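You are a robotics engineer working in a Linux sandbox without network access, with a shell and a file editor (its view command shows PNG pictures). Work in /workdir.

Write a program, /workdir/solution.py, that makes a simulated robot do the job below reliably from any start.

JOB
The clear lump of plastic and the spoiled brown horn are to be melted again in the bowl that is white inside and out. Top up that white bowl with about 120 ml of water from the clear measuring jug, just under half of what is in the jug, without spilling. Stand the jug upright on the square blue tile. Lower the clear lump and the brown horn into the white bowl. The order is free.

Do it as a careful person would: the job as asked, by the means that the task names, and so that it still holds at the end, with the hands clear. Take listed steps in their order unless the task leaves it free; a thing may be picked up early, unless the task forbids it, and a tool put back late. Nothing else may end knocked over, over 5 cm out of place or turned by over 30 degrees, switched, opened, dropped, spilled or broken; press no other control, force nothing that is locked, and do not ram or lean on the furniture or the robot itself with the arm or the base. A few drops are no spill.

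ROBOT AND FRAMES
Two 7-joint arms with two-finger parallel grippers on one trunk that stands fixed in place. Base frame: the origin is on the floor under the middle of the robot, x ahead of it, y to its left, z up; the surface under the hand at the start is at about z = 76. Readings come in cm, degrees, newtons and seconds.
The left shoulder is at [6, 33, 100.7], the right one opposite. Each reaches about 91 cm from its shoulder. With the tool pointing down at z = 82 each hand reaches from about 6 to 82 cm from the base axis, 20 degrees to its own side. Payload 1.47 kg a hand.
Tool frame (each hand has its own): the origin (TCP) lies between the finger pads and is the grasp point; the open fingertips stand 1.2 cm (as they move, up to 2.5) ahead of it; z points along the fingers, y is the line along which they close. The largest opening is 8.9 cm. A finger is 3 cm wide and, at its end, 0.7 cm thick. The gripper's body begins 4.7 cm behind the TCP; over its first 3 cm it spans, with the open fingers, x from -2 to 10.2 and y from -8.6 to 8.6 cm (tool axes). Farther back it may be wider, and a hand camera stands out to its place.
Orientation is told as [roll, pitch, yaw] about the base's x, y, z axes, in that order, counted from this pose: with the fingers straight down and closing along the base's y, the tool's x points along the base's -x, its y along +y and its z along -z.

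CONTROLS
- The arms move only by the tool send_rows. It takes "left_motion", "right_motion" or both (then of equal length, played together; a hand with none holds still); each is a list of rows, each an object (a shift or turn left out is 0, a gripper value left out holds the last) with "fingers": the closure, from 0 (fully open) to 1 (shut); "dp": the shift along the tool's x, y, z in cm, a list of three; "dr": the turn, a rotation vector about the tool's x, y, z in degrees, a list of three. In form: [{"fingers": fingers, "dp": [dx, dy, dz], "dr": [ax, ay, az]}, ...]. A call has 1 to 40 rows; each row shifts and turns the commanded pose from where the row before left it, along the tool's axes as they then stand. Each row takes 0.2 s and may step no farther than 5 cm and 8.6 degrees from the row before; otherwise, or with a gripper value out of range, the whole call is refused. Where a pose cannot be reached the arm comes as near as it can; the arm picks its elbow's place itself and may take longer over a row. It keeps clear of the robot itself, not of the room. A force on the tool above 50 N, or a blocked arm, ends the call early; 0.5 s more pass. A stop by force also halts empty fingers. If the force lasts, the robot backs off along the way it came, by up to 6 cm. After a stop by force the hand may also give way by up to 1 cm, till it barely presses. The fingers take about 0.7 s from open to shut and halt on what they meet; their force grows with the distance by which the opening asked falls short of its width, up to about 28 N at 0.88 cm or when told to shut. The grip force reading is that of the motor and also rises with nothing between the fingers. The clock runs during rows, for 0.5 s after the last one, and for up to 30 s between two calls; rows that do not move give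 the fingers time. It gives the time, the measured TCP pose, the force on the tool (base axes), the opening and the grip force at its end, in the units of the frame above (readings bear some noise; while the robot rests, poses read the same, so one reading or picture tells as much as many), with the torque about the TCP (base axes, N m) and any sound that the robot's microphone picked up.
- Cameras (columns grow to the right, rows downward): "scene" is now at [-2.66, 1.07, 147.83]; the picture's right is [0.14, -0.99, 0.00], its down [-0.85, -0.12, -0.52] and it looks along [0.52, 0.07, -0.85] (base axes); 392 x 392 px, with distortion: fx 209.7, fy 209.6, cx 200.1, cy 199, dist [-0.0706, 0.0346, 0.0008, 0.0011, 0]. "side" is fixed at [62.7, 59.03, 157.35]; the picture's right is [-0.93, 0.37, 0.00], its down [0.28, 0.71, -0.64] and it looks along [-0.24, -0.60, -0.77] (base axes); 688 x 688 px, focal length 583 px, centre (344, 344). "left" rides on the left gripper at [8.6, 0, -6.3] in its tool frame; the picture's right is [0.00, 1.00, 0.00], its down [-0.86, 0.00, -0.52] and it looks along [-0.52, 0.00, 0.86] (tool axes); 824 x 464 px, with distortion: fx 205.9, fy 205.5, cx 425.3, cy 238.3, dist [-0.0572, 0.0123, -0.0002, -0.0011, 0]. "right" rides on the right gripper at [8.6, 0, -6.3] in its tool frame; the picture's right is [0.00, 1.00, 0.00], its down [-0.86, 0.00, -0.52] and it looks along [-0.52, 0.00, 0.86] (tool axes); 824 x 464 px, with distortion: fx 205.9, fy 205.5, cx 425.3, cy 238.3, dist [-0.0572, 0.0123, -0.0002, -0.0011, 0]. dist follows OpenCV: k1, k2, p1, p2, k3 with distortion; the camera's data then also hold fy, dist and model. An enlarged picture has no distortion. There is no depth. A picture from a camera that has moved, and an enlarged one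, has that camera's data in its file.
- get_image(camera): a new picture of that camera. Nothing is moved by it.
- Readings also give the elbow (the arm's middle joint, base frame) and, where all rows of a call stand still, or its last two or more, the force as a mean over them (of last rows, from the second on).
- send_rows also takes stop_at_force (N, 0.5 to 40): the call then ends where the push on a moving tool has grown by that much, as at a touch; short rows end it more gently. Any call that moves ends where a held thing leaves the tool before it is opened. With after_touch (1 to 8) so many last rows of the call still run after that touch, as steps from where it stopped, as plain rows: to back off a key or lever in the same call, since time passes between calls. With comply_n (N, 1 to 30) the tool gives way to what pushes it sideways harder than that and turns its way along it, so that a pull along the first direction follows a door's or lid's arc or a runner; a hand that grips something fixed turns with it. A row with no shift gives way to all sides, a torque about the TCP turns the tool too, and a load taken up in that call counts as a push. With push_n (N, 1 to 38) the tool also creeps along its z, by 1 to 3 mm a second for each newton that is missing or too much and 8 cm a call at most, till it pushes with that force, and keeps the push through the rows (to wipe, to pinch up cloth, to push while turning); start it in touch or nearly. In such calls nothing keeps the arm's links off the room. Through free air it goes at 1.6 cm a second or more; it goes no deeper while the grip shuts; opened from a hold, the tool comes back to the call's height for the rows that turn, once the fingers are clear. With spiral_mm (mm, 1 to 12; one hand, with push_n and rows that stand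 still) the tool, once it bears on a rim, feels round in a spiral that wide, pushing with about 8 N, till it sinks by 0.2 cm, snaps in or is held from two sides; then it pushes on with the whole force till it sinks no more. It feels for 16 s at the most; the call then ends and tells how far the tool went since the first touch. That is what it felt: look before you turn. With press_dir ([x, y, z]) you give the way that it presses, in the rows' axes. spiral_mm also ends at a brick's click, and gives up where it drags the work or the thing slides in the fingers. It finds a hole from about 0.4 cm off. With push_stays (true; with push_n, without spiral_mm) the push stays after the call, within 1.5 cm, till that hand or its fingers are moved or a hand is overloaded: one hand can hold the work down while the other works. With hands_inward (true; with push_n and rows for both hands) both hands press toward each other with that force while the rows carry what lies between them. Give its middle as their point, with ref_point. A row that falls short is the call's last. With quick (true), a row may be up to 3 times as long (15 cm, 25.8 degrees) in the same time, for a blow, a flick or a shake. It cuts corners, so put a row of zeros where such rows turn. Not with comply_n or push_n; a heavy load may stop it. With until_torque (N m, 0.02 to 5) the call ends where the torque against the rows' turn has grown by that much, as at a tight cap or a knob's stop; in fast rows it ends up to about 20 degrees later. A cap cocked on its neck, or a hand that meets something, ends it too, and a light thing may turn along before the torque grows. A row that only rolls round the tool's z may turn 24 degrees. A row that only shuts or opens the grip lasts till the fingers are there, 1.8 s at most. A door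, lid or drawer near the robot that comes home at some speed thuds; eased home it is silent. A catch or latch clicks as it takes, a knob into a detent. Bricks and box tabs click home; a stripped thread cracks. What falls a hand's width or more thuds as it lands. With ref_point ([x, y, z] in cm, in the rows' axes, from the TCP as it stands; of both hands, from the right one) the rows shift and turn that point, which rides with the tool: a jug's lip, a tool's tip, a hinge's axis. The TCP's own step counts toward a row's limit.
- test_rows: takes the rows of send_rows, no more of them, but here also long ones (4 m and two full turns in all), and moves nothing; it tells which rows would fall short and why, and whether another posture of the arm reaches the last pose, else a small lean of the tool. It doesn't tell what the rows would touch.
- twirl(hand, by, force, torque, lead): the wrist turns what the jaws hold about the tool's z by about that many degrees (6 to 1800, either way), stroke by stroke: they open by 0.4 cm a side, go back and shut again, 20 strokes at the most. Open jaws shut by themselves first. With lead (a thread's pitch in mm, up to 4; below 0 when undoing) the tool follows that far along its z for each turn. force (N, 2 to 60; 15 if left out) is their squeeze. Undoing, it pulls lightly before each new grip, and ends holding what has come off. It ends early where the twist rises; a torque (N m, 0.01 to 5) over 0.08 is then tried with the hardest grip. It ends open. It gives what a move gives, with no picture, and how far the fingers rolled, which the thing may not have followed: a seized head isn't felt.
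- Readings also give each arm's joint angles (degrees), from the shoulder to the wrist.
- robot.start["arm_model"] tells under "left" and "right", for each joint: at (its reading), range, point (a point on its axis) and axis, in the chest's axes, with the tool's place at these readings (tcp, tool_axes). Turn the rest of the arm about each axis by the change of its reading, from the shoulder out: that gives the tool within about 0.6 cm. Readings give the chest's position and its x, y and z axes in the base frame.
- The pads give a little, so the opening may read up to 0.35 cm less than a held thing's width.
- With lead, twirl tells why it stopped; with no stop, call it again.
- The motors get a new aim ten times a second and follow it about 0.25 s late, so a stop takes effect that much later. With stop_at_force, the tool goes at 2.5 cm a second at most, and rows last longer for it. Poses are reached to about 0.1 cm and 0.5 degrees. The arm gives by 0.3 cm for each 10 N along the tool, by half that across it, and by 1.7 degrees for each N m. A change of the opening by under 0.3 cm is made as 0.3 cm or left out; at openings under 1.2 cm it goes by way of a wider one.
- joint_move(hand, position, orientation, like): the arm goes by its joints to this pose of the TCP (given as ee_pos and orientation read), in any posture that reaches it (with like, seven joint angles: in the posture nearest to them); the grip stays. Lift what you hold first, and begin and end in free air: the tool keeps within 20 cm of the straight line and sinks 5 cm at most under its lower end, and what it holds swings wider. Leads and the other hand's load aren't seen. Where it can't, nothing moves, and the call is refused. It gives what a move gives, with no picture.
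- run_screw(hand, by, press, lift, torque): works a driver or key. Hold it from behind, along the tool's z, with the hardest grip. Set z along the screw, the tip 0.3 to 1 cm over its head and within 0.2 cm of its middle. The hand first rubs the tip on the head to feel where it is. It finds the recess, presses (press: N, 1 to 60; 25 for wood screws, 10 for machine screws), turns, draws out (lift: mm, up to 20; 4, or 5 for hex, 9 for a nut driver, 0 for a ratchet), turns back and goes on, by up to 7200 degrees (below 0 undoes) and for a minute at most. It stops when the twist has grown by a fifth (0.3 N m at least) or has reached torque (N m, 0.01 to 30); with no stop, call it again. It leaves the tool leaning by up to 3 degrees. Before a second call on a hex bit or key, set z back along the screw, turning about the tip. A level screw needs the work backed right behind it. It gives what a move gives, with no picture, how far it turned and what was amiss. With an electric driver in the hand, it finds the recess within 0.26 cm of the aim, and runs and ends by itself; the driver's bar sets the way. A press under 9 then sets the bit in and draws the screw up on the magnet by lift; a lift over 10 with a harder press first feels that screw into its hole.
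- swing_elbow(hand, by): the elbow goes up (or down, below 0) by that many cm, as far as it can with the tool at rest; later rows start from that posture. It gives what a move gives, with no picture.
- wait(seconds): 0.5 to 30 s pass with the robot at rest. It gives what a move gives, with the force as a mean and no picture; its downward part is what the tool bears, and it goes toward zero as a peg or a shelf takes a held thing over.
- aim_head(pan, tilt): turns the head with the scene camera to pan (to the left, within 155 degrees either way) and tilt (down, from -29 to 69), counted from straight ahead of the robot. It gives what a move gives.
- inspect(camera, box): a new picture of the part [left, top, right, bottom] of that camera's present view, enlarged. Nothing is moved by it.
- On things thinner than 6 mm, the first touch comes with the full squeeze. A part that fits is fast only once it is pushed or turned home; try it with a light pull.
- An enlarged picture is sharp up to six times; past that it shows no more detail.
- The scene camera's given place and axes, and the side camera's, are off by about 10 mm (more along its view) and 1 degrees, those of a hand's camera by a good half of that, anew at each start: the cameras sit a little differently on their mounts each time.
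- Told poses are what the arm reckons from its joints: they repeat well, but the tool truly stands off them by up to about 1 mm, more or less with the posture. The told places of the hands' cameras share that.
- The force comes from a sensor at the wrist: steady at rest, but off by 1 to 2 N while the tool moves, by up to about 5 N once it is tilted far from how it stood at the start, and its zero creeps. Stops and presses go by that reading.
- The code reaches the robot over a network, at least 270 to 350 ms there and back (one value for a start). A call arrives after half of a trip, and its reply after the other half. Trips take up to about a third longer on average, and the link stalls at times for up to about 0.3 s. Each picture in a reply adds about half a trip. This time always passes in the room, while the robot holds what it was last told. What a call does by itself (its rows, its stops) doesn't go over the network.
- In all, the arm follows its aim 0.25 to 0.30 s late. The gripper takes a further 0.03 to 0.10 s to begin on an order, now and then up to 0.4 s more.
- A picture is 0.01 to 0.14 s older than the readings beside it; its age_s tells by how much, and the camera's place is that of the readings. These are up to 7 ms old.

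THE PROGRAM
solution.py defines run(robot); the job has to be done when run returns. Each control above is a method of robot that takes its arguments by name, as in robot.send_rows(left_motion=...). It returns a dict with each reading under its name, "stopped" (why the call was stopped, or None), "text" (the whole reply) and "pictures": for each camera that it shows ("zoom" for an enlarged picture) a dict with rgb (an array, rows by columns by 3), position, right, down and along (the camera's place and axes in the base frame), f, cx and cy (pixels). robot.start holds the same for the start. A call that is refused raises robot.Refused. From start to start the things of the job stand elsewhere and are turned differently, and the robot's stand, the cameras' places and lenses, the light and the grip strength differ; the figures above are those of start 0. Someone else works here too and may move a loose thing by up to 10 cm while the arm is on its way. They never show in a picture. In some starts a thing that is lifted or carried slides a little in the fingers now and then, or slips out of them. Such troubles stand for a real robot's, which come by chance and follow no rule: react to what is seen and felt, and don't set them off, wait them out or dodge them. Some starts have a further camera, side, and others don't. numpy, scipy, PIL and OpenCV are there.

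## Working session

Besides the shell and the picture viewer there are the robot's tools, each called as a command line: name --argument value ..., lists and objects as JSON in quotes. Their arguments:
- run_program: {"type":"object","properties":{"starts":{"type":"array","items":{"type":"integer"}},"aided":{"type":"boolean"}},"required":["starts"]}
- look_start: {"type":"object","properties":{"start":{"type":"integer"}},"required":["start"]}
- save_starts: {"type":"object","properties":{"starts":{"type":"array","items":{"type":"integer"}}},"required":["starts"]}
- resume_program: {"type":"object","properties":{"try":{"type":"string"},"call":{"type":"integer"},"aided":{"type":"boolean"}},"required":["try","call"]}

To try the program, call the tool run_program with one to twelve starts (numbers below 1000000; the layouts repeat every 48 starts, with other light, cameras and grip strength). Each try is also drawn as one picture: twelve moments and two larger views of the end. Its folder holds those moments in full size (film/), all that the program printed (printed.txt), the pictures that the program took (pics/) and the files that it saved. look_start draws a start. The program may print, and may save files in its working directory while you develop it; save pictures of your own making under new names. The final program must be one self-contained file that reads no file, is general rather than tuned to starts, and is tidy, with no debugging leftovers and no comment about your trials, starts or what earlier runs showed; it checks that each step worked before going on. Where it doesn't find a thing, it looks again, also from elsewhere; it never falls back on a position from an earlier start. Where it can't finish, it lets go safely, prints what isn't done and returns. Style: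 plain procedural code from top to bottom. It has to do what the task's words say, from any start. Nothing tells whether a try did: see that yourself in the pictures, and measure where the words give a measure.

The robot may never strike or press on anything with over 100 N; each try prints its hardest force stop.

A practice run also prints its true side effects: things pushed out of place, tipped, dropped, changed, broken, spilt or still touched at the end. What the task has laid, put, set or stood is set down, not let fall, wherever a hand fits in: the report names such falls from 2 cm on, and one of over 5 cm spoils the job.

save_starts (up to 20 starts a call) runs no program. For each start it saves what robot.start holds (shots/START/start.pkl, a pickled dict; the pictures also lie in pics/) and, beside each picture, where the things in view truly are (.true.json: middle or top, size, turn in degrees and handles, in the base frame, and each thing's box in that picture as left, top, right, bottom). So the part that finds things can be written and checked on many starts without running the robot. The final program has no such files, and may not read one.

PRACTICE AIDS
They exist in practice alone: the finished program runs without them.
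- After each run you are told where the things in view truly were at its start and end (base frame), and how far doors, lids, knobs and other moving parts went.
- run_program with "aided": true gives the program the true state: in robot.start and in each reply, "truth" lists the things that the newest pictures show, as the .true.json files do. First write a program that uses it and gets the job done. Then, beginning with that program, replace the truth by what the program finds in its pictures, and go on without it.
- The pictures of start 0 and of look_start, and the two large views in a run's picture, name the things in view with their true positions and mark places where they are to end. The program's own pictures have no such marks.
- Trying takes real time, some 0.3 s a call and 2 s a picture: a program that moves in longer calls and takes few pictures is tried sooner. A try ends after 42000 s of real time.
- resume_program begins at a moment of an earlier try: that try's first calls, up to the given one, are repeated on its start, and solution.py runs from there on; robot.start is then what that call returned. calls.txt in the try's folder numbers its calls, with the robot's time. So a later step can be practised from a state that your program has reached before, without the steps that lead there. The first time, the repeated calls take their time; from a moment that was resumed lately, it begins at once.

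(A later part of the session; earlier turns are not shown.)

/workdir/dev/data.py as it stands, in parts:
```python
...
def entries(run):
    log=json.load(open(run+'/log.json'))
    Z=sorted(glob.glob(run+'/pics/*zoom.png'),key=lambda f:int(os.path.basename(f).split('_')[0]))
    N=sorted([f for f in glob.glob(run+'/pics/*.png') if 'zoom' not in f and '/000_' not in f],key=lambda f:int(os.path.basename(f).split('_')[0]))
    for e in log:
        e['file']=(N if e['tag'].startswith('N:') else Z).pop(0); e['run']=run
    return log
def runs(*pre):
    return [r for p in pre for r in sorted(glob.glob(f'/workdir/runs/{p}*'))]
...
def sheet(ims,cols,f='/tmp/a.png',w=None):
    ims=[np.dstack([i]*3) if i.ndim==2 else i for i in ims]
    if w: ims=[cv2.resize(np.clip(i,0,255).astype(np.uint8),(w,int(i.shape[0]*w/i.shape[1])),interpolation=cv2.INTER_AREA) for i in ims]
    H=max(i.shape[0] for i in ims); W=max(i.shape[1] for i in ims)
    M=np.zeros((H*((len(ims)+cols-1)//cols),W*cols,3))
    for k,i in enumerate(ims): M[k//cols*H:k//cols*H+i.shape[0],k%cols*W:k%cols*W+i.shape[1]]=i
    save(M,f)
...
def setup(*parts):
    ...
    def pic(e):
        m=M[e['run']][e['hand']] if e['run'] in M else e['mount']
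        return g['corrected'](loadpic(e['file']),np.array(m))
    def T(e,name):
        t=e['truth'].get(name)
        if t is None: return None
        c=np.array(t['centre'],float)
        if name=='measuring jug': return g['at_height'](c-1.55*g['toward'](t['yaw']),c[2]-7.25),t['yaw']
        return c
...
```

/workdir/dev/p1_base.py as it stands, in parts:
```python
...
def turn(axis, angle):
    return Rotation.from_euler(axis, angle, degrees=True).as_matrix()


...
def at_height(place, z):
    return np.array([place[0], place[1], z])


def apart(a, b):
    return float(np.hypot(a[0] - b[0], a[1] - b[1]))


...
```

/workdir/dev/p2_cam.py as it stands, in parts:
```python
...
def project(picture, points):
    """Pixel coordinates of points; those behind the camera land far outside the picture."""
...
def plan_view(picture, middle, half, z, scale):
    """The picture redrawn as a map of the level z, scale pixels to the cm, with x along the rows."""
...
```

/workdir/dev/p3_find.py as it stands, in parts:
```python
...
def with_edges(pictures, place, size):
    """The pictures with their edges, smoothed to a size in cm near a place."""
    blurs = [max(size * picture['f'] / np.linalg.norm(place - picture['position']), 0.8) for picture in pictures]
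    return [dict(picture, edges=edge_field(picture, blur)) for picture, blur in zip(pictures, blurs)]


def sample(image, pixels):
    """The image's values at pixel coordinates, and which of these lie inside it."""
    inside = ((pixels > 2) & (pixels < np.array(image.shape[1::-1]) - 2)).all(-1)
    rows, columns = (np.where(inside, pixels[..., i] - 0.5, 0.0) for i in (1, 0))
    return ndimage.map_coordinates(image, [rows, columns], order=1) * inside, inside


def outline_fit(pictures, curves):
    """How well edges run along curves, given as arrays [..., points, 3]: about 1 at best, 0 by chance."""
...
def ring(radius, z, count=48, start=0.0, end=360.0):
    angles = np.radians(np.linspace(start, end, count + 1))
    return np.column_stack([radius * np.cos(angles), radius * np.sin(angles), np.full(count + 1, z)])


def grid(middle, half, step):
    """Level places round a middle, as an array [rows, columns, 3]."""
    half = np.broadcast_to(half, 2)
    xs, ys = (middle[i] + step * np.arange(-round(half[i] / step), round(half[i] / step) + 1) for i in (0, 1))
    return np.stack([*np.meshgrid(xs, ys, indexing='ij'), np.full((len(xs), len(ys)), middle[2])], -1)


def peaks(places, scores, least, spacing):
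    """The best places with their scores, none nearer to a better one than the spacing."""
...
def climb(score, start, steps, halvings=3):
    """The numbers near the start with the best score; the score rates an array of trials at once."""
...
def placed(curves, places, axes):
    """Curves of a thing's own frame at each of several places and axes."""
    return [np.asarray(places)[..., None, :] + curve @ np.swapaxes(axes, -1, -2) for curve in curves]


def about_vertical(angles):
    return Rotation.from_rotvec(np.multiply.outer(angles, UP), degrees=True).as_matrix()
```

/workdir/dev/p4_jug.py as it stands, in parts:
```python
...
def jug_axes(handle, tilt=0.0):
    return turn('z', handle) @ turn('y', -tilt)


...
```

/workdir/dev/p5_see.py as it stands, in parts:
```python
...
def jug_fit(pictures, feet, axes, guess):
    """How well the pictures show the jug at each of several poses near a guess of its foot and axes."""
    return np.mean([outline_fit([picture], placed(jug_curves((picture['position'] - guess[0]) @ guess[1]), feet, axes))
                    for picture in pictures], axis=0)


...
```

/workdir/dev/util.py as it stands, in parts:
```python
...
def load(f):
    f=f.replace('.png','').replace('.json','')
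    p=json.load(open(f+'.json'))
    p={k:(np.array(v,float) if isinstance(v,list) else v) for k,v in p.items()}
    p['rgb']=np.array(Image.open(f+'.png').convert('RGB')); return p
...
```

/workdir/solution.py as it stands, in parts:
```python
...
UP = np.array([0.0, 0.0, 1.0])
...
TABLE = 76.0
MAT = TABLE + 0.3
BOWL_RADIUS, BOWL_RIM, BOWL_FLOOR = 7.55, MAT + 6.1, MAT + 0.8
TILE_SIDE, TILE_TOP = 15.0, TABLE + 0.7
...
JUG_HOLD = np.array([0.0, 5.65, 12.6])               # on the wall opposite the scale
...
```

View /tmp/a.png

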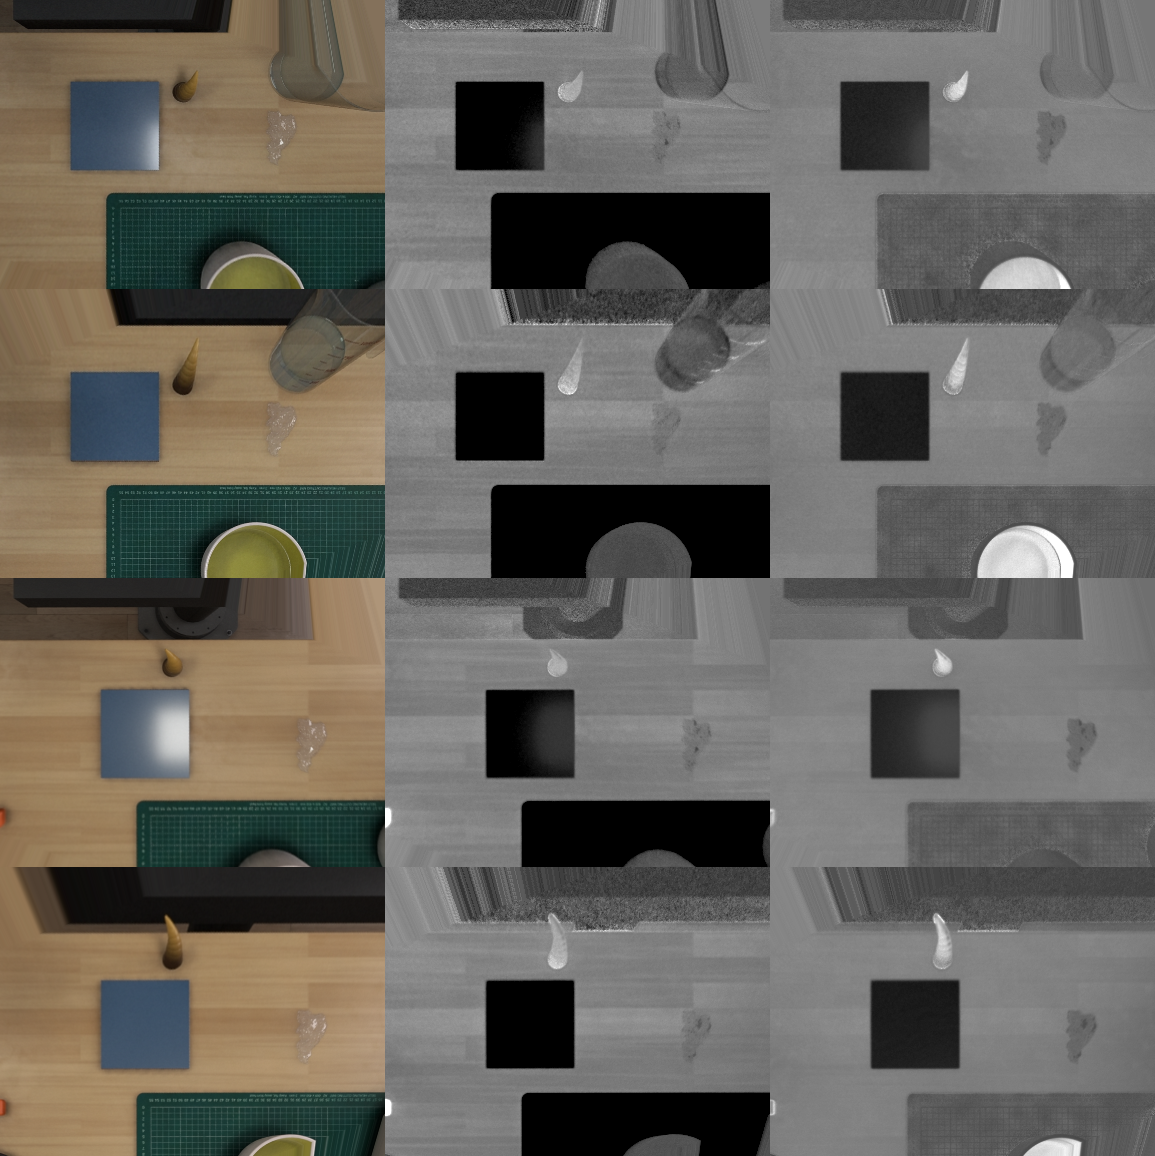

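```bash
cd /workdir/dev && cat > p6_things.py <<'EOF'


# ---------------------------------------------------------------- finding things

def chroma(rgb):
    """Log ratios of red to green and of green to blue."""
    return -np.diff(np.log(np.asarray(rgb, np.float32) + 6.0), axis=-1)


def wood_chroma(pictures):
    rgb = np.concatenate([picture['rgb'][::4, ::4].reshape(-1, 3) for picture in pictures])
    colours = chroma(rgb[rgb[:, 0] > 70])
    return np.median(colours[((colours > (0.05, 0.1)) & (colours < (0.5, 0.7))).all(1)], axis=0)


def tints(picture, near, half, z, scale):
    """A plan view with how much redder and yellower than the wood each place is."""
    view = plan_view(picture, near, half, z, scale)
    view['red'], view['yellow'] = np.moveaxis(chroma(view['rgb']) - picture['wood'], -1, 0)
    return view


def find_bowls(pictures, near, half):
    """The middles of the bowls that are white inside, and of the others; the clearest first."""
    rough, fine = (with_edges(pictures, near, size) for size in (0.25, 0.1))
    rim, places = ring(BOWL_RADIUS - 0.15, BOWL_RIM - MAT), grid(at_height(near, MAT), half, 0.6)
    white, others = [], []
    for place, _ in peaks(places, outline_fit(rough, [places[..., None, :] + rim]), 0.45, 12.0):
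        middle, _ = climb(lambda t: outline_fit(fine, [np.insert(t, 2, MAT, axis=1)[:, None] + rim]), place[:2], (0.3, 0.3), 2)
        wall = at_height(middle, MAT) + ring(5.5, BOWL_RIM - MAT)
        samples = [sample(chroma(picture['rgb'])[..., 1], project(picture, wall)) for picture in pictures]
        yellow = np.median(np.concatenate([values[inside] for values, inside in samples]))
        (white if abs(yellow) < 0.3 else others).append(at_height(middle, MAT))
    return white, others


def find_tile(pictures, near, half):
    """The middle of the blue tile's top, or None."""
    views = [tints(picture, near, np.add(half, 8.0), TILE_TOP, 2) for picture in pictures]
    blue = np.any([view['seen'] & (view['red'] < -0.22) & (view['yellow'] < -0.38) for view in views], axis=0)
    share = ndimage.uniform_filter(blue.astype(float), 27, mode='constant')
    if share.max() < 0.35:
        return None
    start = views[0]['points'].reshape(-1, 3)[share.argmax()]
    sides = [np.linspace([TILE_SIDE / 2, -7.0, 0.0], [TILE_SIDE / 2, 7.0, 0.0], 11) @ turn('z', a) for a in (0, 90, 180, 270)]
    trials = np.array([(*place[:2], angle) for place in grid(start, 4.0, 0.5).reshape(-1, 3) for angle in range(0, 90, 3)])

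    def score(edges, t):
        return outline_fit(edges, placed(sides, np.insert(t[:, :2], 2, TILE_TOP, axis=1), about_vertical(t[:, 2])))

    rough, fine = (with_edges(pictures, start, size) for size in (0.25, 0.1))
    best, fit = climb(lambda t: score(fine, t), trials[score(rough, trials).argmax()], (0.2, 0.2, 1.5), 2)
    return (at_height(best, TILE_TOP), fit) if fit > 0.0 else None


def horn_blobs(picture, near, half):
    """For each brown patch of the horn's size: the middle of its thick end, and where its tip shows."""
    view = tints(picture, near, np.add(half, 7.0), TABLE + 1.0, 8)
    red, yellow = (cv2.GaussianBlur(view[name], (0, 0), 1.0) for name in ('red', 'yellow'))
    dark = view['rgb'][..., 0] < 0.6 * np.median(picture['rgb'][..., 0])
    brown = view['seen'] & (red > -0.02) & (red < 0.5) & ((red + yellow > 0.2) | (dark & (red > 0.05)))
    labels, _ = ndimage.label(ndimage.binary_fill_holes(ndimage.binary_opening(brown, iterations=2)))
    blobs = []
    for label, box in enumerate(ndimage.find_objects(labels), 1):
        patch = labels[box] == label
        depth = ndimage.distance_transform_edt(np.pad(patch, 1))[1:-1, 1:-1] / view['scale']
        points = view['points'][box]
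        if 1.0 < depth.max() < 2.5 and 6.0 < patch.sum() / view['scale'] ** 2 < 40.0 and np.median(yellow[box][patch]) > 0.12:
            middle = points[depth > depth.max() - 0.12].mean(0)
            tip = points[patch][np.linalg.norm(points[patch] - middle, axis=1).argmax()]
            blobs.append((middle, tip, depth.max(), patch.sum() / 64, np.median(red[box][patch]), np.median(yellow[box][patch])))
    return blobs
EOF
cat > t_f.py <<'EOF'
from data import *
import time
globals().update(setup('p3_find','p4_jug','p5_see','p6_things'))
def TT(E,n):
    for e in E:
        if n in e['truth']: return T(e,n)
AREA=(np.array([55.,5.,76.]),(38,52))
R={}
for run in runs('009','010'):
    E=entries(run); S=[e for e in E if e['tag']=='survey']
    W={h:wood_chroma([pic(e) for e in S if e['hand']==h]) for h in('left','right')}
    R[run]=(E,S,W)
def wp(e): return dict(pic(e),wood=R[e['run']][2][e['hand']])
r2=lambda x: np.round(x,2).tolist()
EOF
cat > t_f1.py <<'EOF'
exec(open('t_f.py').read())
for run,(E,S,W) in R.items():
    P=[wp(e) for e in S]; t=time.time()
    w,o=find_bowls(P,*AREA); tile=find_tile(P,*AREA)
    out=['bowl',r2([apart(b,TT(E,'white bowl')) for b in w]),r2([apart(b,TT(E,'green bowl')) for b in o]),'tile',r2([apart(tile[0],TT(E,'ceramic tile')),tile[1]])]
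    e=[e for e in E if e['tag']=='N:j beside'][0]; B=TT(E,'white bowl')
    w,o=find_bowls([wp(e)],B+[1,1,0],11); out+=['| beside',r2([apart(b,B) for b in w])]
    e=[e for e in E if e['tag']=='N:j over tile'][0]; B=TT(E,'ceramic tile')
    tile=find_tile([wp(e)],B+[1,1,0],11); out+=['over',tile and r2([apart(tile[0],B),tile[1]])]
    tile=find_tile([wp(e) for e in E if e['tag']=='jug'][3:],B+[1,1,0],11); out+=['after',tile and r2([apart(tile[0],B),tile[1]])]
    print(run[-4:],*out,round(time.time()-t,1))
EOF
python3 t_f1.py
cat > t_f2.py <<'EOF'
exec(open('t_f.py').read())
for run,(E,S,W) in R.items():
    H=TT(E,'painted horn')
    print(run[-4:],'S',[[(r2(b[0][:2].round()) if apart(b[0],H)>3 else r2(apart(b[0],H))) for b in horn_blobs(wp(e),*AREA)] for e in S])
    for e in E:
        H=T(e,'painted horn')
        if e['tag'] in('horn','horn2','in bowl') and H is not None and H[2]>70 and (e['tag']!='in bowl' or apart(H,T(e,'white bowl'))<7):
            print('   ',e['tag'],[r2([apart(b[0],H),apart(b[0],b[1]),*b[2:]]) for b in horn_blobs(wp(e),H,6)],end='')
    print()
EOF
python3 t_f2.py | sed 's/, /,/g'
```

```text
art0 bowl [0.25, 33.03] [0.28] tile [0.0, 1.01] | beside [] over [0.14, 0.59] after [0.07, 0.94] 2.5
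rt16 bowl [0.46] [0.26] tile [0.05, 0.98] | beside [0.2] over [0.11, 0.75] after [0.07, 0.94] 2.5
rt10 bowl [0.34] [0.33] tile [0.11, 0.99] | beside [0.13] over [0.2, 0.84] after [0.11, 0.92] 2.4
rt12 bowl [0.43] [0.12] tile [0.07, 1.02] | beside [0.22] over [0.32, 0.7] after [0.07, 0.92] 2.5
rt15 bowl [0.18] [0.27] tile [0.1, 1.03] | beside [2.74] over [0.25, 0.49] after [0.07, 0.94] 2.4
rt18 bowl [0.32] [0.27] tile [0.11, 1.01] | beside [0.04] over [0.1, 0.63] after [0.11, 0.98] 2.4
rt21 bowl [0.39] [0.34] tile [0.05, 0.96] | beside [0.13] over [0.32, 0.84] after [0.11, 0.88] 2.4
rt27 bowl [0.35] [0.31] tile [0.05, 1.03] | beside [0.1] over None after [0.1, 0.95] 2.2
art4 bowl [0.31] [0.14] tile [0.11, 0.96] | beside [0.06] over [0.21, 0.81] after [0.16, 0.87] 2.4
art9 bowl [0.2, 40.45] [0.31] tile [0.16, 0.97] | beside [6.1] over [0.1, 0.84] after [0.11, 0.87] 2.4
art0 S [[0.62],[0.37,[74.0,-41.0]],[0.79],[],[0.42]]
    horn [[0.42,3.57,1.62,11.03,0.1,0.35]]    horn2 [[0.19,2.65,1.67,12.17,0.12,0.29]]    horn [[0.3,3.56,1.51,10.52,0.11,0.38]]    horn2 [[0.31,6.42,1.57,18.67,0.12,0.33]]    in bowl []
rt16 S [[0.79],[0.47],[0.73],[0.9],[0.39]]
    horn [[0.25,3.17,1.46,8.8,0.11,0.41]]    horn2 [[1.34,1.79,1.26,6.52,0.15,0.13]]
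rt10 S [[0.03],[0.33],[0.74],[],[0.84]]
    horn [[0.25,3.5,1.51,9.89,0.09,0.34]]    horn2 [[0.31,7.22,1.51,19.92,0.1,0.31]]    horn [[0.31,3.66,1.57,10.62,0.1,0.33]]    horn2 [[0.29,2.45,1.57,11.44,0.12,0.27]]    in bowl []
rt12 S [[0.11],[0.52],[],[],[1.04]]
    horn [[0.32,3.57,1.62,10.88,0.1,0.35]]    horn2 [[0.52,6.74,1.62,18.53,0.12,0.35]]    horn [[0.29,3.33,1.57,10.39,0.09,0.31]]    horn2 [[0.35,3.21,1.51,13.2,0.14,0.32]]
rt15 S [[0.72],[0.33],[],[],[0.69]]
    horn [[0.39,3.48,1.63,11.08,0.1,0.38]]    horn2 [[0.26,2.63,1.7,12.34,0.12,0.33]]    horn [[0.27,3.52,1.59,10.72,0.11,0.4]]    horn2 [[0.27,5.58,1.57,17.22,0.11,0.36]]    in bowl []
rt18 S [[0.06],[0.51],[0.69],[],[1.22]]
    horn [[0.22,3.53,1.52,10.53,0.1,0.32]]    horn2 [[0.19,2.5,1.57,11.28,0.1,0.25]]    in bowl [[0.18,3.18,1.12,6.66,0.07,0.3]]
rt21 S [[0.47],[0.85],[],[[79.0,48.0]],[0.71]]
    horn [[0.18,3.54,1.46,10.0,0.1,0.39]]    horn2 [[0.45,7.27,1.59,19.23,0.1,0.33]]    horn []    horn2 []    in bowl []
rt27 S [[0.31],[0.72],[0.35],[],[0.72]]
    horn [[0.3,3.67,1.5,10.52,0.11,0.39]]    horn2 []    horn [[0.33,3.81,1.55,10.91,0.1,0.38]]    horn2 []    in bowl []
art4 S [[0.28],[0.9,[74.0,-42.0]],[],[],[1.27]]
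    horn [[0.21,3.33,1.4,9.33,0.1,0.33]]    horn2 [[0.68,7.23,1.59,20.36,0.11,0.3]]
art9 S [[0.32],[0.87],[],[[78.0,47.0]],[1.61,[76.0,48.0]]]
    horn [[0.27,3.25,1.51,9.64,0.09,0.32]]    horn2 [[0.17,2.59,1.55,11.81,0.11,0.24]]    horn [[0.31,3.22,1.4,8.81,0.09,0.32]]    horn2 [[0.15,2.62,1.41,11.14,0.1,0.23]]    in bowl []
```

```bash
cd /workdir/dev && cat > t_f3.py <<'EOF'
exec(open('t_f.py').read())
ims=[];a=[];b=[]
L=[e for e in R[runs('010_start21')[0]][0] if e['tag'] in('horn','horn2')][2:]
for run,(E,S,W) in R.items():
    L+=[e for e in E if e['tag']=='in bowl'][-1:]
for e in L:
    H=T(e,'painted horn' if e['tag']!='in bowl' else 'white bowl')
    v=tints(wp(e),H,8,78,8); ims.append(v['rgb']); a.append(128+v['red']*400); b.append(128+v['yellow']*200)
sheet(ims+a+b,len(ims))
EOF
python3 t_f3.py
```

```text
(no output)
```

View /tmp/a.png

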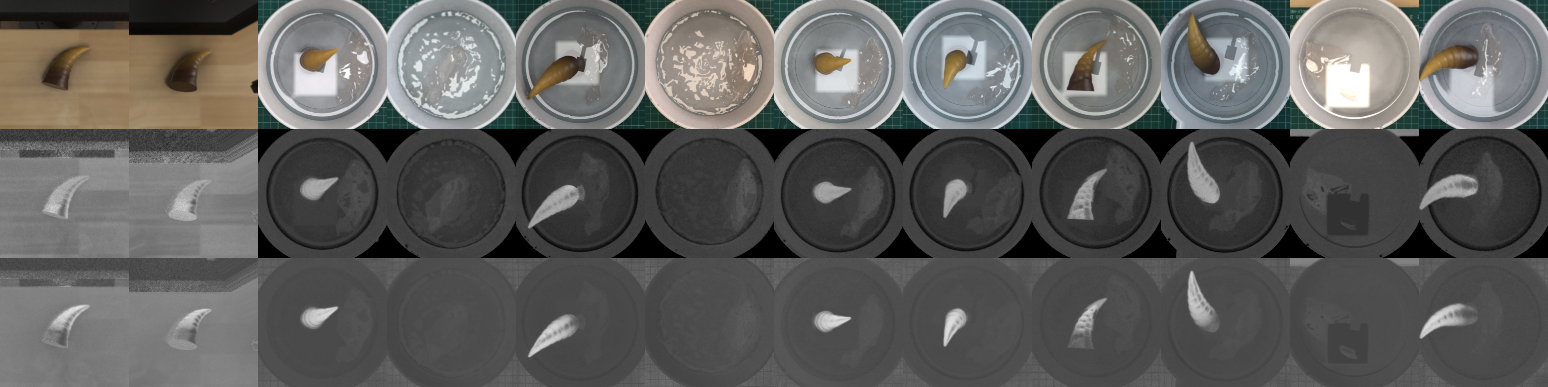

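```bash
cd /workdir/dev && python3 - <<'EOF'
s=open('p6_things.py').read()
a=s.index('def find_bowls'); b=s.index('def find_tile')
s=s[:a]+'''def find_bowls(pictures, near, half):
    """The middles of the bowls that are white inside, and of the others; the clearest first."""
    rough, fine = (with_edges(pictures, near, size) for size in (0.25, 0.1))
    rim, inner, outer = (ring(BOWL_RADIUS + beyond, BOWL_RIM - MAT, 36) for beyond in (-0.15, -0.6, 0.7))
    shades = [np.log(cv2.GaussianBlur(picture['rgb'][..., 0], (0, 0), 1.5) + 10.0) for picture in pictures]

    def score(edges, places):
        places, steps, count = places[..., None, :], 0.0, 0.0
        for picture, shade in zip(pictures, shades):
            (light, seen), (dark, seen_too) = (sample(shade, project(picture, places + curve)) for curve in (inner, outer))
            steps, count = steps + (np.tanh(2.0 * (light - dark)) * seen * seen_too).sum(-1), count + seen.sum(-1)
        return 0.5 * (outline_fit(edges, [places + rim]) + steps / np.maximum(count, len(rim)))

    white, others, places = [], [], grid(at_height(near, MAT), half, 0.6)
    for place, _ in peaks(places, score(rough, places), 0.2, 12.0):
        middle, fit = climb(lambda t: score(fine, np.insert(t, 2, MAT, axis=1)), place[:2], (0.3, 0.3), 2)
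        wall = at_height(middle, MAT) + ring(5.5, BOWL_RIM - MAT)
        samples = [sample(chroma(picture['rgb'])[..., 1], project(picture, wall)) for picture in pictures]
        yellow = np.median(np.concatenate([values[inside] for values, inside in samples]))
        (white if abs(yellow) < 0.3 else others).append((at_height(middle, MAT), fit))
    return white, others


'''+s[b:]
s=s.replace("(dark & (red > 0.05))","(dark & (red > 0.03))").replace("np.median(yellow[box][patch]) > 0.12","np.percentile(yellow[box][patch], 80) > 0.18")
s+='''

def paleness(picture, near, half):
    """A plan view with how much of the colour round it each place lacks: 0 for the bare top, 1 for white or grey."""
    view = plan_view(picture, near, np.add(half, 7.0), TABLE + 0.6, 4)
    colour = np.linalg.norm(chroma(cv2.GaussianBlur(view['rgb'], (0, 0), 1.0)), axis=-1)
    usual = cv2.medianBlur(np.clip(200.0 * colour, 0, 255).astype(np.uint8), 45) / 200.0
    return dict(view, pale=1.0 - colour / np.maximum(usual, 0.1))
'''
open('p6_things.py','w').write(s)
EOF
cat > t_f1.py <<'EOF'
exec(open('t_f.py').read())
for run,(E,S,W) in R.items():
    P=[wp(e) for e in S]; t=time.time()
    w,o=find_bowls(P,*AREA)
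    out=['bowl',r2([[apart(b,TT(E,'white bowl')),v] for b,v in w[:2]]),r2([[apart(b,TT(E,'green bowl')),v] for b,v in o[:2]])]
    e=[e for e in E if e['tag']=='N:j beside'][0]; B=TT(E,'white bowl')
    w,o=find_bowls([wp(e)],B+[1,1,0],11); out+=['| beside',r2([[apart(b,B),v] for b,v in w[:2]])]
    print(run[-4:],*out,round(time.time()-t,1))
ims=[]
for run in list(R)[2:6]:
    E,S,W=R[run]; V=[paleness(wp(e),*AREA) for e in S]
    st=np.array([np.where(v['seen'],v['pale'],np.nan) for v in V])
    ims+=[np.nan_to_num(np.nanmedian(st,0))*400+60,np.nan_to_num(np.nanmin(st,0))*400+60]
sheet(ims,4,w=400)
EOF
python3 t_f1.py 2>&1 | grep -v -i -e warn -e ims| sed 's/, /,/g'
```

```text
art0 bowl [[0.25,0.76],[20.85,0.27]] [[0.3,0.75]] | beside [[0.13,0.5]] 1.9
rt16 bowl [[0.46,0.79],[17.19,0.24]] [[0.45,0.74]] | beside [[0.31,0.63]] 1.9
rt10 bowl [[0.34,0.83],[21.71,0.25]] [[0.4,0.76],[30.39,0.2]] | beside [[0.11,0.52]] 1.9
rt12 bowl [[0.5,0.83],[26.32,0.2]] [[0.38,0.78],[43.41,0.3]] | beside [[0.22,0.5]] 1.9
rt15 bowl [[0.18,0.84],[23.31,0.17]] [[0.33,0.6]] | beside [[0.37,0.61]] 1.7
rt18 bowl [[0.41,0.67],[28.55,0.21]] [[0.27,0.75]] | beside [[0.07,0.66]] 1.7
rt21 bowl [[0.44,0.78],[20.44,0.23]] [[0.38,0.79],[44.42,0.2]] | beside [[0.2,0.55]] 1.7
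rt27 bowl [[0.35,0.8],[25.49,0.23]] [[0.23,0.67]] | beside [[0.25,0.63]] 1.8
art4 bowl [[0.35,0.75],[18.73,0.19]] [[0.43,0.76],[41.98,0.28]] | beside [[0.18,0.5]] 1.8
art9 bowl [[0.2,0.77],[40.52,0.23]] [[0.23,0.74]] | beside [[0.32,0.5]] 1.8
```

View /tmp/a.png

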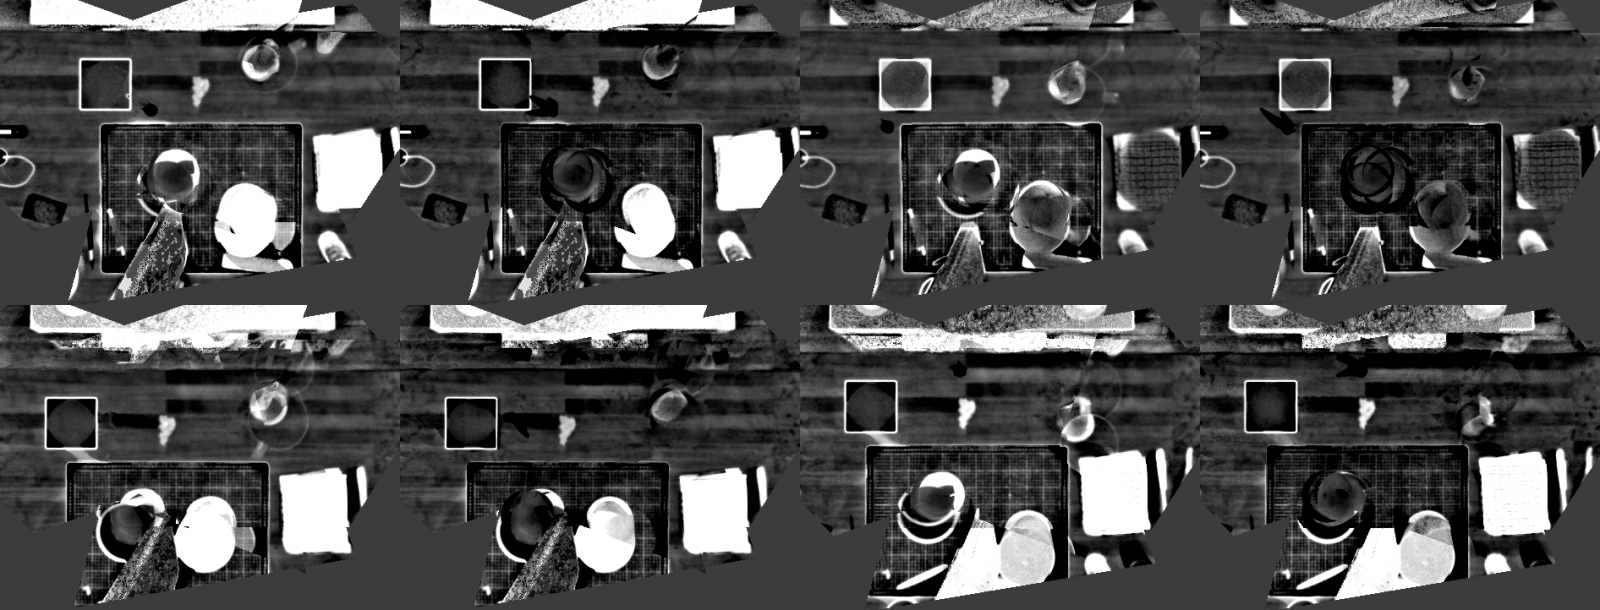

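```bash
cd /workdir/dev && python3 - <<'EOF'
s=open('p6_things.py').read()
s=s.replace("peaks(places, score(rough, places), 0.2, 12.0)","peaks(places, score(rough, places), 0.36, 12.0)")
s=s.replace("middle, fit = climb(lambda t: score(fine, np.insert(t, 2, MAT","middle, _ = climb(lambda t: score(fine, np.insert(t, 2, MAT").replace(".append((at_height(middle, MAT), fit))",".append(at_height(middle, MAT))")
s=s.replace("return (at_height(best, TILE_TOP), fit) if fit > 0.0 else None","return at_height(best, TILE_TOP) if fit > 0.35 else None")
s=s[:s.index('def horn_blobs')]+'''def patches(view, mask):
    """The mask's patches that lie wholly in view, each with its places, its half thickness at them and its area."""
    labels, _ = ndimage.label(ndimage.binary_fill_holes(ndimage.binary_opening(mask, iterations=view['scale'] // 4)))
    border = ~ndimage.binary_erosion(view['seen'], iterations=2)
    depth = ndimage.distance_transform_edt(labels > 0) / view['scale']
    for label in np.flatnonzero(np.bincount(labels.ravel()) > 5.0 * view['scale'] ** 2)[1:]:
        patch = labels == label
        if (patch & border).sum() < view['scale']:
            yield patch, view['points'][patch], depth[patch], patch.sum() / view['scale'] ** 2


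def horn_shapes(picture, near, half):
    """For each brown patch of the horn's size: the middle of its thick end, and where its tip shows."""
    view = tints(picture, near, np.add(half, 8.0), TABLE + 1.0, 8)
    red, yellow = (cv2.GaussianBlur(view[name], (0, 0), 1.0) for name in ('red', 'yellow'))
    dark = view['rgb'][..., 0] < 0.6 * np.median(picture['rgb'][..., 0])
    brown = view['seen'] & (red > -0.02) & (red < 0.5) & ((red + yellow > 0.2) | (dark & (red > 0.03)))
    shapes = []
    for patch, places, depth, area in patches(view, brown):
        if 1.0 < depth.max() < 2.3 and 6.0 < area < 36.0 and np.percentile(yellow[patch], 80) > 0.18:
            middle = places[depth > depth.max() - 0.12].mean(0)
            shapes.append((middle, places[np.linalg.norm(places - middle, axis=1).argmax()]))
    return shapes


def lump_shapes(picture, near, half):
    """For each patch of the lump's size that dulls the colour under it: its middle, and a place along its length."""
    view = plan_view(picture, near, np.add(half, 8.0), TABLE + 0.6, 4)
    rgb = cv2.GaussianBlur(view['rgb'], (0, 0), 1.0)
    usual = cv2.medianBlur(rgb, 61)
    colour, usual_colour = (np.linalg.norm(chroma(image), axis=-1) for image in (rgb, usual))
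    pale = 1.0 - colour / np.maximum(usual_colour, 0.1)
    bright = (rgb.sum(-1) > 0.7 * usual.sum(-1)) & (usual.max(-1) > 0.25 * np.median(picture['rgb'][..., 0]) + 20.0)
    shapes = []
    for patch, places, depth, area in patches(view, view['seen'] & (pale > 0.16) & bright & (usual_colour > 0.2)):
        middle = places.mean(0)
        spread, directions = np.linalg.eigh(np.cov((places - middle).T))
        if 0.9 < depth.max() < 2.8 and 10.0 < area < 48.0 and spread[2] < 9.0 and np.percentile(pale[patch], 30) < 0.6:
            shapes.append((middle, middle + 4.5 * directions[:, 2], depth.max(), area, spread[2], np.percentile(pale[patch], 30)))
    return shapes


def agreed_places(shapes):
    """The places of shapes found in several pictures, those that most of them show first."""
    middles, places = [shape[0] for shape in shapes], []
    for middle in sorted(middles, key=lambda m: -sum(apart(m, other) < 2.5 for other in middles)):
        if all(apart(middle, place) > 4.0 for place in places):
            places.append(np.mean([other for other in middles if apart(middle, other) < 2.5], axis=0))
    return places
'''
open('p6_things.py','w').write(s)
EOF
cat > t_f2.py <<'EOF'
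exec(open('t_f.py').read())
for name,f,tags in(('painted horn',horn_shapes,('horn','horn2')),('plastic lump',lump_shapes,('lump','lump2'))):
  for run,(E,S,W) in R.items():
    H=TT(E,name); t=time.time()
    sh=[b for e in S for b in f(wp(e),*AREA)]
    print(run[-4:],'S',[((p[:2].round().astype(int).tolist() if apart(p,H)>3 else r2(apart(p,H))),sum(apart(p,b[0])<2.5 for b in sh)) for p in agreed_places(sh)],round(time.time()-t,1),end=' | ')
    for e in E:
        H=T(e,name)
        if e['tag'] in tags and H is not None and H[2]>70:
            print([r2([apart(b[0],H),apart(b[0],b[1]),*b[2:]][:6 if e['tag']=='lump' else 2]) for b in f(wp(e),H,6)],end='')
    print()
EOF
python3 t_f2.py | sed 's/, /,/g'
```

```text
art0 S [(0.32,4)] 0.6 | [[0.42,3.57]][[0.19,2.65]][[0.37,3.62]][[0.46,6.68]]
rt16 S [(0.53,5)] 0.6 | [[0.25,3.17]][]
rt10 S [(0.41,4)] 0.6 | [[0.32,3.57]][[0.31,7.22]][[0.26,3.61]][[0.27,2.52]]
rt12 S [(0.56,3)] 0.6 | [[0.28,3.53]][][[0.29,3.33]][[0.26,3.24]]
rt15 S [(0.39,3)] 0.6 | [[0.41,3.51]][[0.26,2.63]][[0.33,3.59]][[0.28,5.73]]
rt18 S [(0.49,4)] 0.6 | [[0.16,3.48]][[0.18,2.62]]
rt21 S [(0.62,3)] 0.6 | [[0.12,3.48]][[0.49,7.31]][[1.86,5.54]][[2.17,5.23]]
rt27 S [(0.38,4)] 0.6 | [[0.3,3.67]][][[0.33,3.81]][]
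art4 S [(0.8,3)] 0.6 | [[0.21,3.33]][]
art9 S [(0.51,2)] 0.6 | [[0.23,3.21]][[0.13,2.79]][[0.31,3.22]][[0.15,2.62]]
art0 S [(0.09,4),([34,-19],1),([34,24],1),([45,38],1),([31,39],1),([30,29],1)] 0.3 | [[0.15,4.5,2.14,30.75,5.57,0.32]][[0.15,4.5]]
rt16 S [(0.06,4),([39,-23],1),([40,37],1),([43,44],1),([42,49],1)] 0.3 | [[0.09,4.5,2.14,30.12,5.41,0.35]][[0.05,4.5]]
rt10 S [(0.08,4),([29,20],1),([43,-21],1),([23,34],1),([23,24],1)] 0.3 | [[0.08,4.5,2.14,30.56,5.48,0.31]][[0.17,4.5]]
rt12 S [(0.1,4),([40,-29],2),([70,13],1),([14,44],1),([88,14],1),([92,-17],1),([60,24],1)] 0.3 | [[0.13,4.5,2.12,28.0,5.18,0.25]][[0.16,4.5]]
rt15 S [(0.05,4),([53,23],2),([78,-14],1)] 0.3 | [[0.2,4.5,2.14,30.62,5.52,0.3]][[0.09,4.5]]
rt18 S [(0.04,4),([61,-36],1),([39,30],1),([25,-5],1),([30,8],1)] 0.3 | [[1.7,4.5,1.82,17.94,1.85,0.41]][[0.06,4.5]]
rt21 S [(0.11,4),([27,0],2),([92,-20],1)] 0.3 | [[0.13,4.5,2.12,29.88,5.53,0.29]][[0.19,4.5]]
rt27 S [(0.09,4),([40,9],2),([51,-50],1),([54,-25],1)] 0.4 | [[0.12,4.5,2.3,32.38,5.78,0.41]][[0.06,4.5]]
art4 S [(0.07,4),([38,52],1),([45,-29],1)] 0.3 | [[0.07,4.5,2.24,28.94,5.27,0.27]][[0.18,4.5]]
art9 S [(0.43,3),([31,-50],1),([35,37],1),([56,-31],1)] 0.4 | [[0.13,4.5,2.24,31.25,5.7,0.35]][[0.06,4.5]]
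```

```bash
cd /workdir/dev && cat > t_f3.py <<'EOF'
exec(open('t_f.py').read())
ims=[];a=[];b=[]
g=lambda r,t:[e for e in R[runs(r)[0]][0] if e['tag']==t][0]
for e in (g('010_start12','horn2'),g('010_start4','horn2'),g('009_start16','horn2'),g('010_start27','horn2'),g('010_start18','lump')):
    H=T(e,'painted horn' if e['tag']!='lump' else 'plastic lump'); picture=wp(e)
    view=tints(picture,H,14,77,8); ims.append(view['rgb']*view['seen'][...,None])
    red, yellow = (cv2.GaussianBlur(view[name], (0, 0), 1.0) for name in ('red', 'yellow'))
    dark = view['rgb'][..., 0] < 0.6 * np.median(picture['rgb'][..., 0])
    brown = view['seen'] & (red > -0.02) & (red < 0.5) & ((red + yellow > 0.2) | (dark & (red > 0.03)))
    a.append(brown*255 if e['tag']!='lump' else 128+yellow*500)
sheet(ims+a,len(ims))
EOF
python3 t_f3.py
```

```text
(no output)
```

View /tmp/a.png

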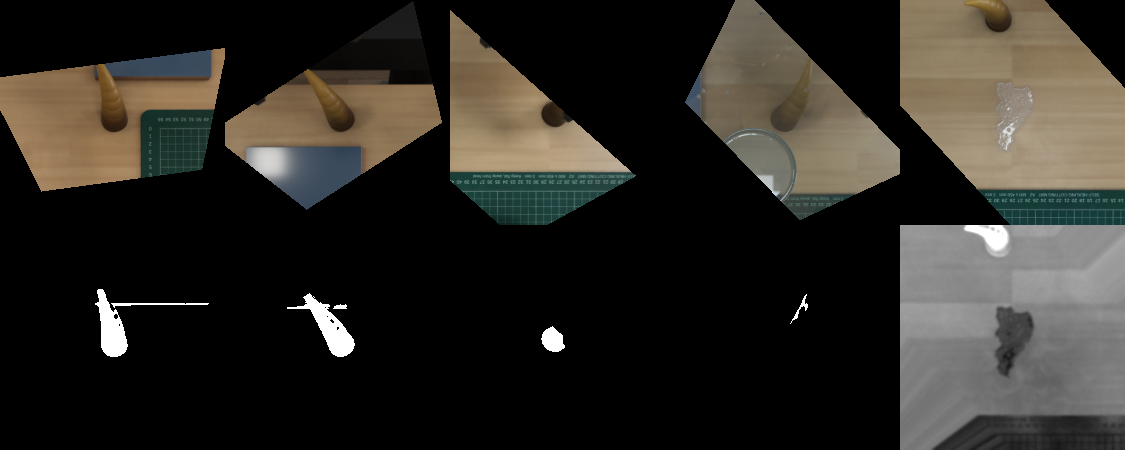

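```bash
cd /workdir
for s in 15 27; do echo == $s; grep -e SHORT -e '^test' -e '^lean' -e '^pour' runs/010_start$s/printed.txt | cut -c1-260 | head -9; done; python3 -c "
import pickle,numpy as np
d=pickle.load(open('shots/0/start.pkl','rb')); print(np.array(d['arm_model']['left']['range']).tolist()); print([k for k in d])
for s in range(0,36,4):
    d=pickle.load(open(f'shots/{s}/start.pkl','rb')); print(d['left_ee_pos'],d['left_joint angles'],d['right_ee_pos'])"
```

```text
== 15
lean 25.00 winding -19.87
pour offset 80.00
SHORT left [-0.35, 0.6, 0.75] 0.21 [175.6, -63.0, -92.3, 99.6, -63.7, 83.8, 37.7]
SHORT left [-0.16, 0.52, 5.74] 0.11 [175.6, -68.9, -89.3, 99.5, -69.0, 87.1, 39.2]
== 27
lean 0.00 winding -139.55
pour offset 40.00
test left hand would fall short: row 1, 2 (row 1: joint 1 at its end (1 is at the shoulder); short by 15.9 cm and 2.0 degrees; another posture of the arm reaches the last pose)
test left hand would fall short: row 1, 2 (row 1: joint 1 at its end (1 is at the shoulder); short by 15.6 cm and 1.0 degrees; another posture of the arm reaches the last pose)
test left hand would fall short: row 1, 2 (row 1: joint 1 at its end (1 is at the shoulder); short by 16.5 cm and 4.0 degrees; another posture of the arm reaches the last pose)
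test left hand would fall short: row 1, 2 (row 1: joint 1 at its end (1 is at the shoulder); short by 15.6 cm and 4.0 degrees; another posture of the arm reaches the last pose)
test left hand would fall short: row 1, 2 (row 1: joint 1 at its end (1 is at the shoulder); short by 17.4 cm and 8.0 degrees; another posture of the arm reaches the last pose)
test left hand would fall short: row 1, 2 (row 1: joint 1 at its end (1 is at the shoulder); short by 15.9 cm and 7.0 degrees; another posture of the arm reaches the last pose)
SHORT left [7.71, 13.98, 0.17] 7.21 [175.3, -62.4, -90.8, 74.4, -62.3, 93.0, 80.9]
[[-175.0, 175.0], [-116.0, 118.0], [-175.0, 175.0], [-3.0, 181.0], [-175.0, 175.0], [-95.0, 178.0], [-175.0, 175.0]]
['stopped', 'text', 't', 'left_ee_pos', 'left_orientation', 'left_force', 'left_wrist_torque', 'left_gripper_width', 'left_gripper_force', 'left_joint angles', 'left_elbow', 'right_ee_pos', 'right_orientation', 'right_force', 'right_wrist_torque', 'right_gripper_width', 'right_gripper_force', 'right_joint angles', 'right_elbow', 'chest position', 'chest axes', 'head pan, tilt', 'pictures', 'arm_model']
[34.06, 19.39, 113.1] [68.0, -36.1, -27.0, 117.4, -15.7, 95.4, -135.9] [38.52, -7.22, 111.63]
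[37.71, 26.88, 109.89] [38.7, -32.2, -19.7, 122.7, -10.4, 88.0, -157.8] [38.49, -7.18, 111.12]
[38.11, 26.22, 112.77] [67.9, -37.9, -35.9, 115.3, -21.2, 96.5, -144.4] [38.82, -5.28, 112.93]
[34.49, 18.49, 114.56] [67.9, -33.2, -26.6, 113.4, -14.3, 96.8, -136.6] [37.22, -12.17, 110.55]
[38.06, 26.3, 112.6] [39.6, -30.0, -19.4, 116.7, -9.6, 91.8, -157.7] [44.6, -12.37, 105.97]
[37.73, 26.85, 112.2] [60.4, -36.9, -32.3, 117.5, -18.7, 94.6, -147.9] [38.65, -5.87, 108.85]
[39.31, 24.46, 111.67] [38.5, -26.6, -17.5, 116.3, -8.1, 89.4, -157.2] [36.65, -13.71, 112.4]
[36.04, 15.32, 111.87] [62.8, -27.0, -23.7, 115.1, -10.5, 90.0, -138.5] [36.55, -14.0, 111.91]
[36.97, 12.86, 108.3] [53.7, -22.2, -16.6, 118.7, -6.2, 82.7, -140.9] [35.39, -16.81, 113.55]
```

```bash
cd /workdir/dev && cat > t_j4.py <<'EOF'
from data import *
globals().update(setup('p3_find','p4_jug','p5_see'))
def slid(F,A,t):
    B=A@Rotation.from_rotvec(t[...,2:]*[0,1,0],degrees=True).as_matrix()
    return F+A@JUG_HOLD-np.einsum('...ij,...j->...i',B,JUG_HOLD+t[...,1:2]*UP),B@about_vertical(t[...,0])
def track(p,F,A,t0,fine):
    Q=with_edges([p],F+A@[0,0,7],0.2)
    ts=t0+np.array(list(itertools.product(np.arange(-9,9.1,1.5),np.arange(-1.,1.7,0.2),np.arange(-7,9.1,1.0))))
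    v=jug_fit(Q,*slid(F,A,ts),slid(F,A,t0)); t=ts[v.argmax()]
    Q=with_edges([p],F+A@[0,0,7],fine); g=slid(F,A,t)
    ts=t+np.array(list(itertools.product(np.arange(-2,2.1,.4),np.arange(-.24,.25,0.04),np.arange(-2.4,2.5,.3))))
    v=jug_fit(Q,*slid(F,A,ts),g)
    w=np.exp((v-v.max())/0.01); return w@ts/w.sum(),v.max()
for fine in (0.06,):
  for run in runs('009','010'):
    E=entries(run); e=[e for e in E if e['tag']=='N:j gripped'][0]
    J,yaw=T(e,'measuring jug'); A=jug_axes(yaw); R=np.array(e['R']); p=np.array(e['p'])
    grip=(A.T@(p-J),A.T@R); out=[]; t=np.zeros(3); ref=None
    for e in E:
        if not e['tag'].startswith('N:j '): continue
        R=np.array(e['R']); p=np.array(e['p']); A=R@grip[1].T; F=p-A@grip[0]
        t,v=track(pic(e),F,A,t,fine)
        if ref is None: ref=t; out.append(str(np.round(t,1).tolist())); continue
        d=t-ref; tr=e['truth']['measuring jug']['tilt']; cmd=np.degrees(np.arccos(A[2,2]))
        out.append('%s %.1f %.2f %.1f'%(e['tag'][4:7],*d)+(' (%.1f)'%(cmd-tr) if cmd>30 else ' (%d)'%tr))
    print(run[-4:],' | '.join(out))
EOF
time python3 t_j4.py
```

```text
art0 [0.3, -0.2, -1.2] | lif 0.6 0.47 0.3 (1) | bes -1.5 1.07 0.7 (1) | tip -1.9 0.94 1.0 (0.4) | pou -1.2 0.86 0.5 (0.3) | upr -10.5 1.29 4.8 (2) | ove -1.1 1.15 2.3 (3)
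rt16 [0.9, -0.1, -0.4] | lif 0.2 0.48 -0.8 (1) | bes -0.7 0.50 0.4 (1) | tip -0.3 0.47 0.1 (0.6) | pou -0.8 0.42 0.4 (0.0) | upr -0.7 0.45 0.3 (1) | ove -0.8 0.49 0.8 (2)
rt10 [0.7, 0.1, -0.6] | lif -1.4 0.21 0.2 (1) | bes 0.4 0.31 0.1 (1) | tip -2.1 0.14 0.8 (0.3) | pou -1.6 0.04 0.8 (0.3) | upr -0.5 0.22 -0.5 (1) | ove -1.0 0.24 0.4 (1)
rt12 [1.1, 0.1, -0.6] | lif -1.8 0.60 0.2 (1) | bes -0.2 0.72 0.1 (1) | tip -1.8 0.59 4.5 (6.2) | pou -1.2 1.12 5.9 (6.1) | upr -4.2 0.80 6.5 (6) | ove -4.7 1.28 -0.1 (2)
rt15 [-5.5, -0.0, -0.3] | lif -2.1 0.65 -1.1 (0) | bes 5.9 0.42 2.1 (3) | tip 7.5 0.36 3.0 (2.0) | pou 7.7 0.34 2.3 (2.7) | upr 6.4 0.42 2.6 (2) | ove 4.0 0.50 2.3 (3)
rt18 [1.3, 0.1, -1.0] | lif 0.6 0.09 0.1 (0) | bes -1.8 -0.05 1.0 (0) | tip 0.2 0.00 0.6 (0.2) | pou -0.2 -0.05 1.0 (0.8) | upr -1.6 0.03 0.9 (0) | ove -1.8 0.02 1.2 (0)
rt21 [-1.2, 0.2, 0.8] | lif 0.0 0.18 -0.1 (1) | bes -0.1 0.16 -0.2 (1) | tip -4.1 0.20 1.3 (0.5) | pou 1.9 0.10 -2.6 (0.2) | upr -0.2 0.15 0.5 (1) | ove -3.6 0.98 0.7 (1)
rt27 [1.3, -0.2, -0.8] | lif -2.0 0.13 0.9 (1) | bes -1.5 0.27 0.5 (1) | tip -0.5 0.23 -0.4 (0.5) | pou -1.2 0.17 0.0 (-0.1) | upr -3.9 0.10 3.9 (1) | ove 2.7 0.51 0.1 (1)
art4 [0.3, 0.1, -0.3] | lif 0.2 0.16 -0.4 (1) | bes 1.7 -0.03 0.7 (1) | tip -0.1 0.21 0.6 (-0.2) | pou -2.8 0.17 1.3 (0.0) | upr 1.7 -0.14 0.5 (1) | ove -1.4 0.25 1.4 (1)
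art9 [0.5, 0.1, -0.9] | lif -0.2 -0.05 0.7 (1) | bes -0.6 0.05 0.4 (1) | tip -0.4 0.09 0.4 (-0.3) | pou -2.0 0.03 0.8 (-0.4) | upr -0.4 0.09 0.4 (1) | ove -1.1 0.45 0.5 (1)
real	0m16.684s
user	0m15.486s
sys	0m1.284s
```

```bash
cd /workdir && grep -h POUR runs/009*/printed.txt runs/010*/printed.txt | awk '{printf "%s  w0 %s  w1-w0 %.2f  w2-w0 %.2f  w3-w0 %.2f  w4-w0 %.2f  w3-w4 %.2f\n",$2,$5,$6-$5,$7-$5,$8-$5,$9-$5,$8-$9}'
```

```text
65.00  w0 4.10  w1-w0 -0.41  w2-w0 -0.57  w3-w0 -0.61  w4-w0 -0.40  w3-w4 -0.21
65.00  w0 5.93  w1-w0 0.06  w2-w0 -0.07  w3-w0 -0.13  w4-w0 -0.40  w3-w4 0.27
72.00  w0 3.77  w1-w0 -1.23  w2-w0 -1.35  w3-w0 -1.42  w4-w0 -1.31  w3-w4 -0.11
68.00  w0 4.30  w1-w0 0.01  w2-w0 -0.07  w3-w0 -0.08  w4-w0 -0.05  w3-w4 -0.03
70.00  w0 4.41  w1-w0 -0.54  w2-w0 -0.72  w3-w0 -0.83  w4-w0 -0.90  w3-w4 0.07
70.00  w0 3.56  w1-w0 -0.93  w2-w0 -1.09  w3-w0 -1.18  w4-w0 -0.96  w3-w4 -0.22
66.00  w0 4.14  w1-w0 -0.36  w2-w0 -0.51  w3-w0 -0.56  w4-w0 -0.69  w3-w4 0.13
70.00  w0 4.02  w1-w0 -0.92  w2-w0 -1.10  w3-w0 -1.21  w4-w0 -1.11  w3-w4 -0.10
70.00  w0 3.84  w1-w0 -0.96  w2-w0 -1.13  w3-w0 -1.19  w4-w0 -1.06  w3-w4 -0.13
70.00  w0 4.51  w1-w0 -0.74  w2-w0 -0.93  w3-w0 -1.04  w4-w0 -1.41  w3-w4 0.37
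```

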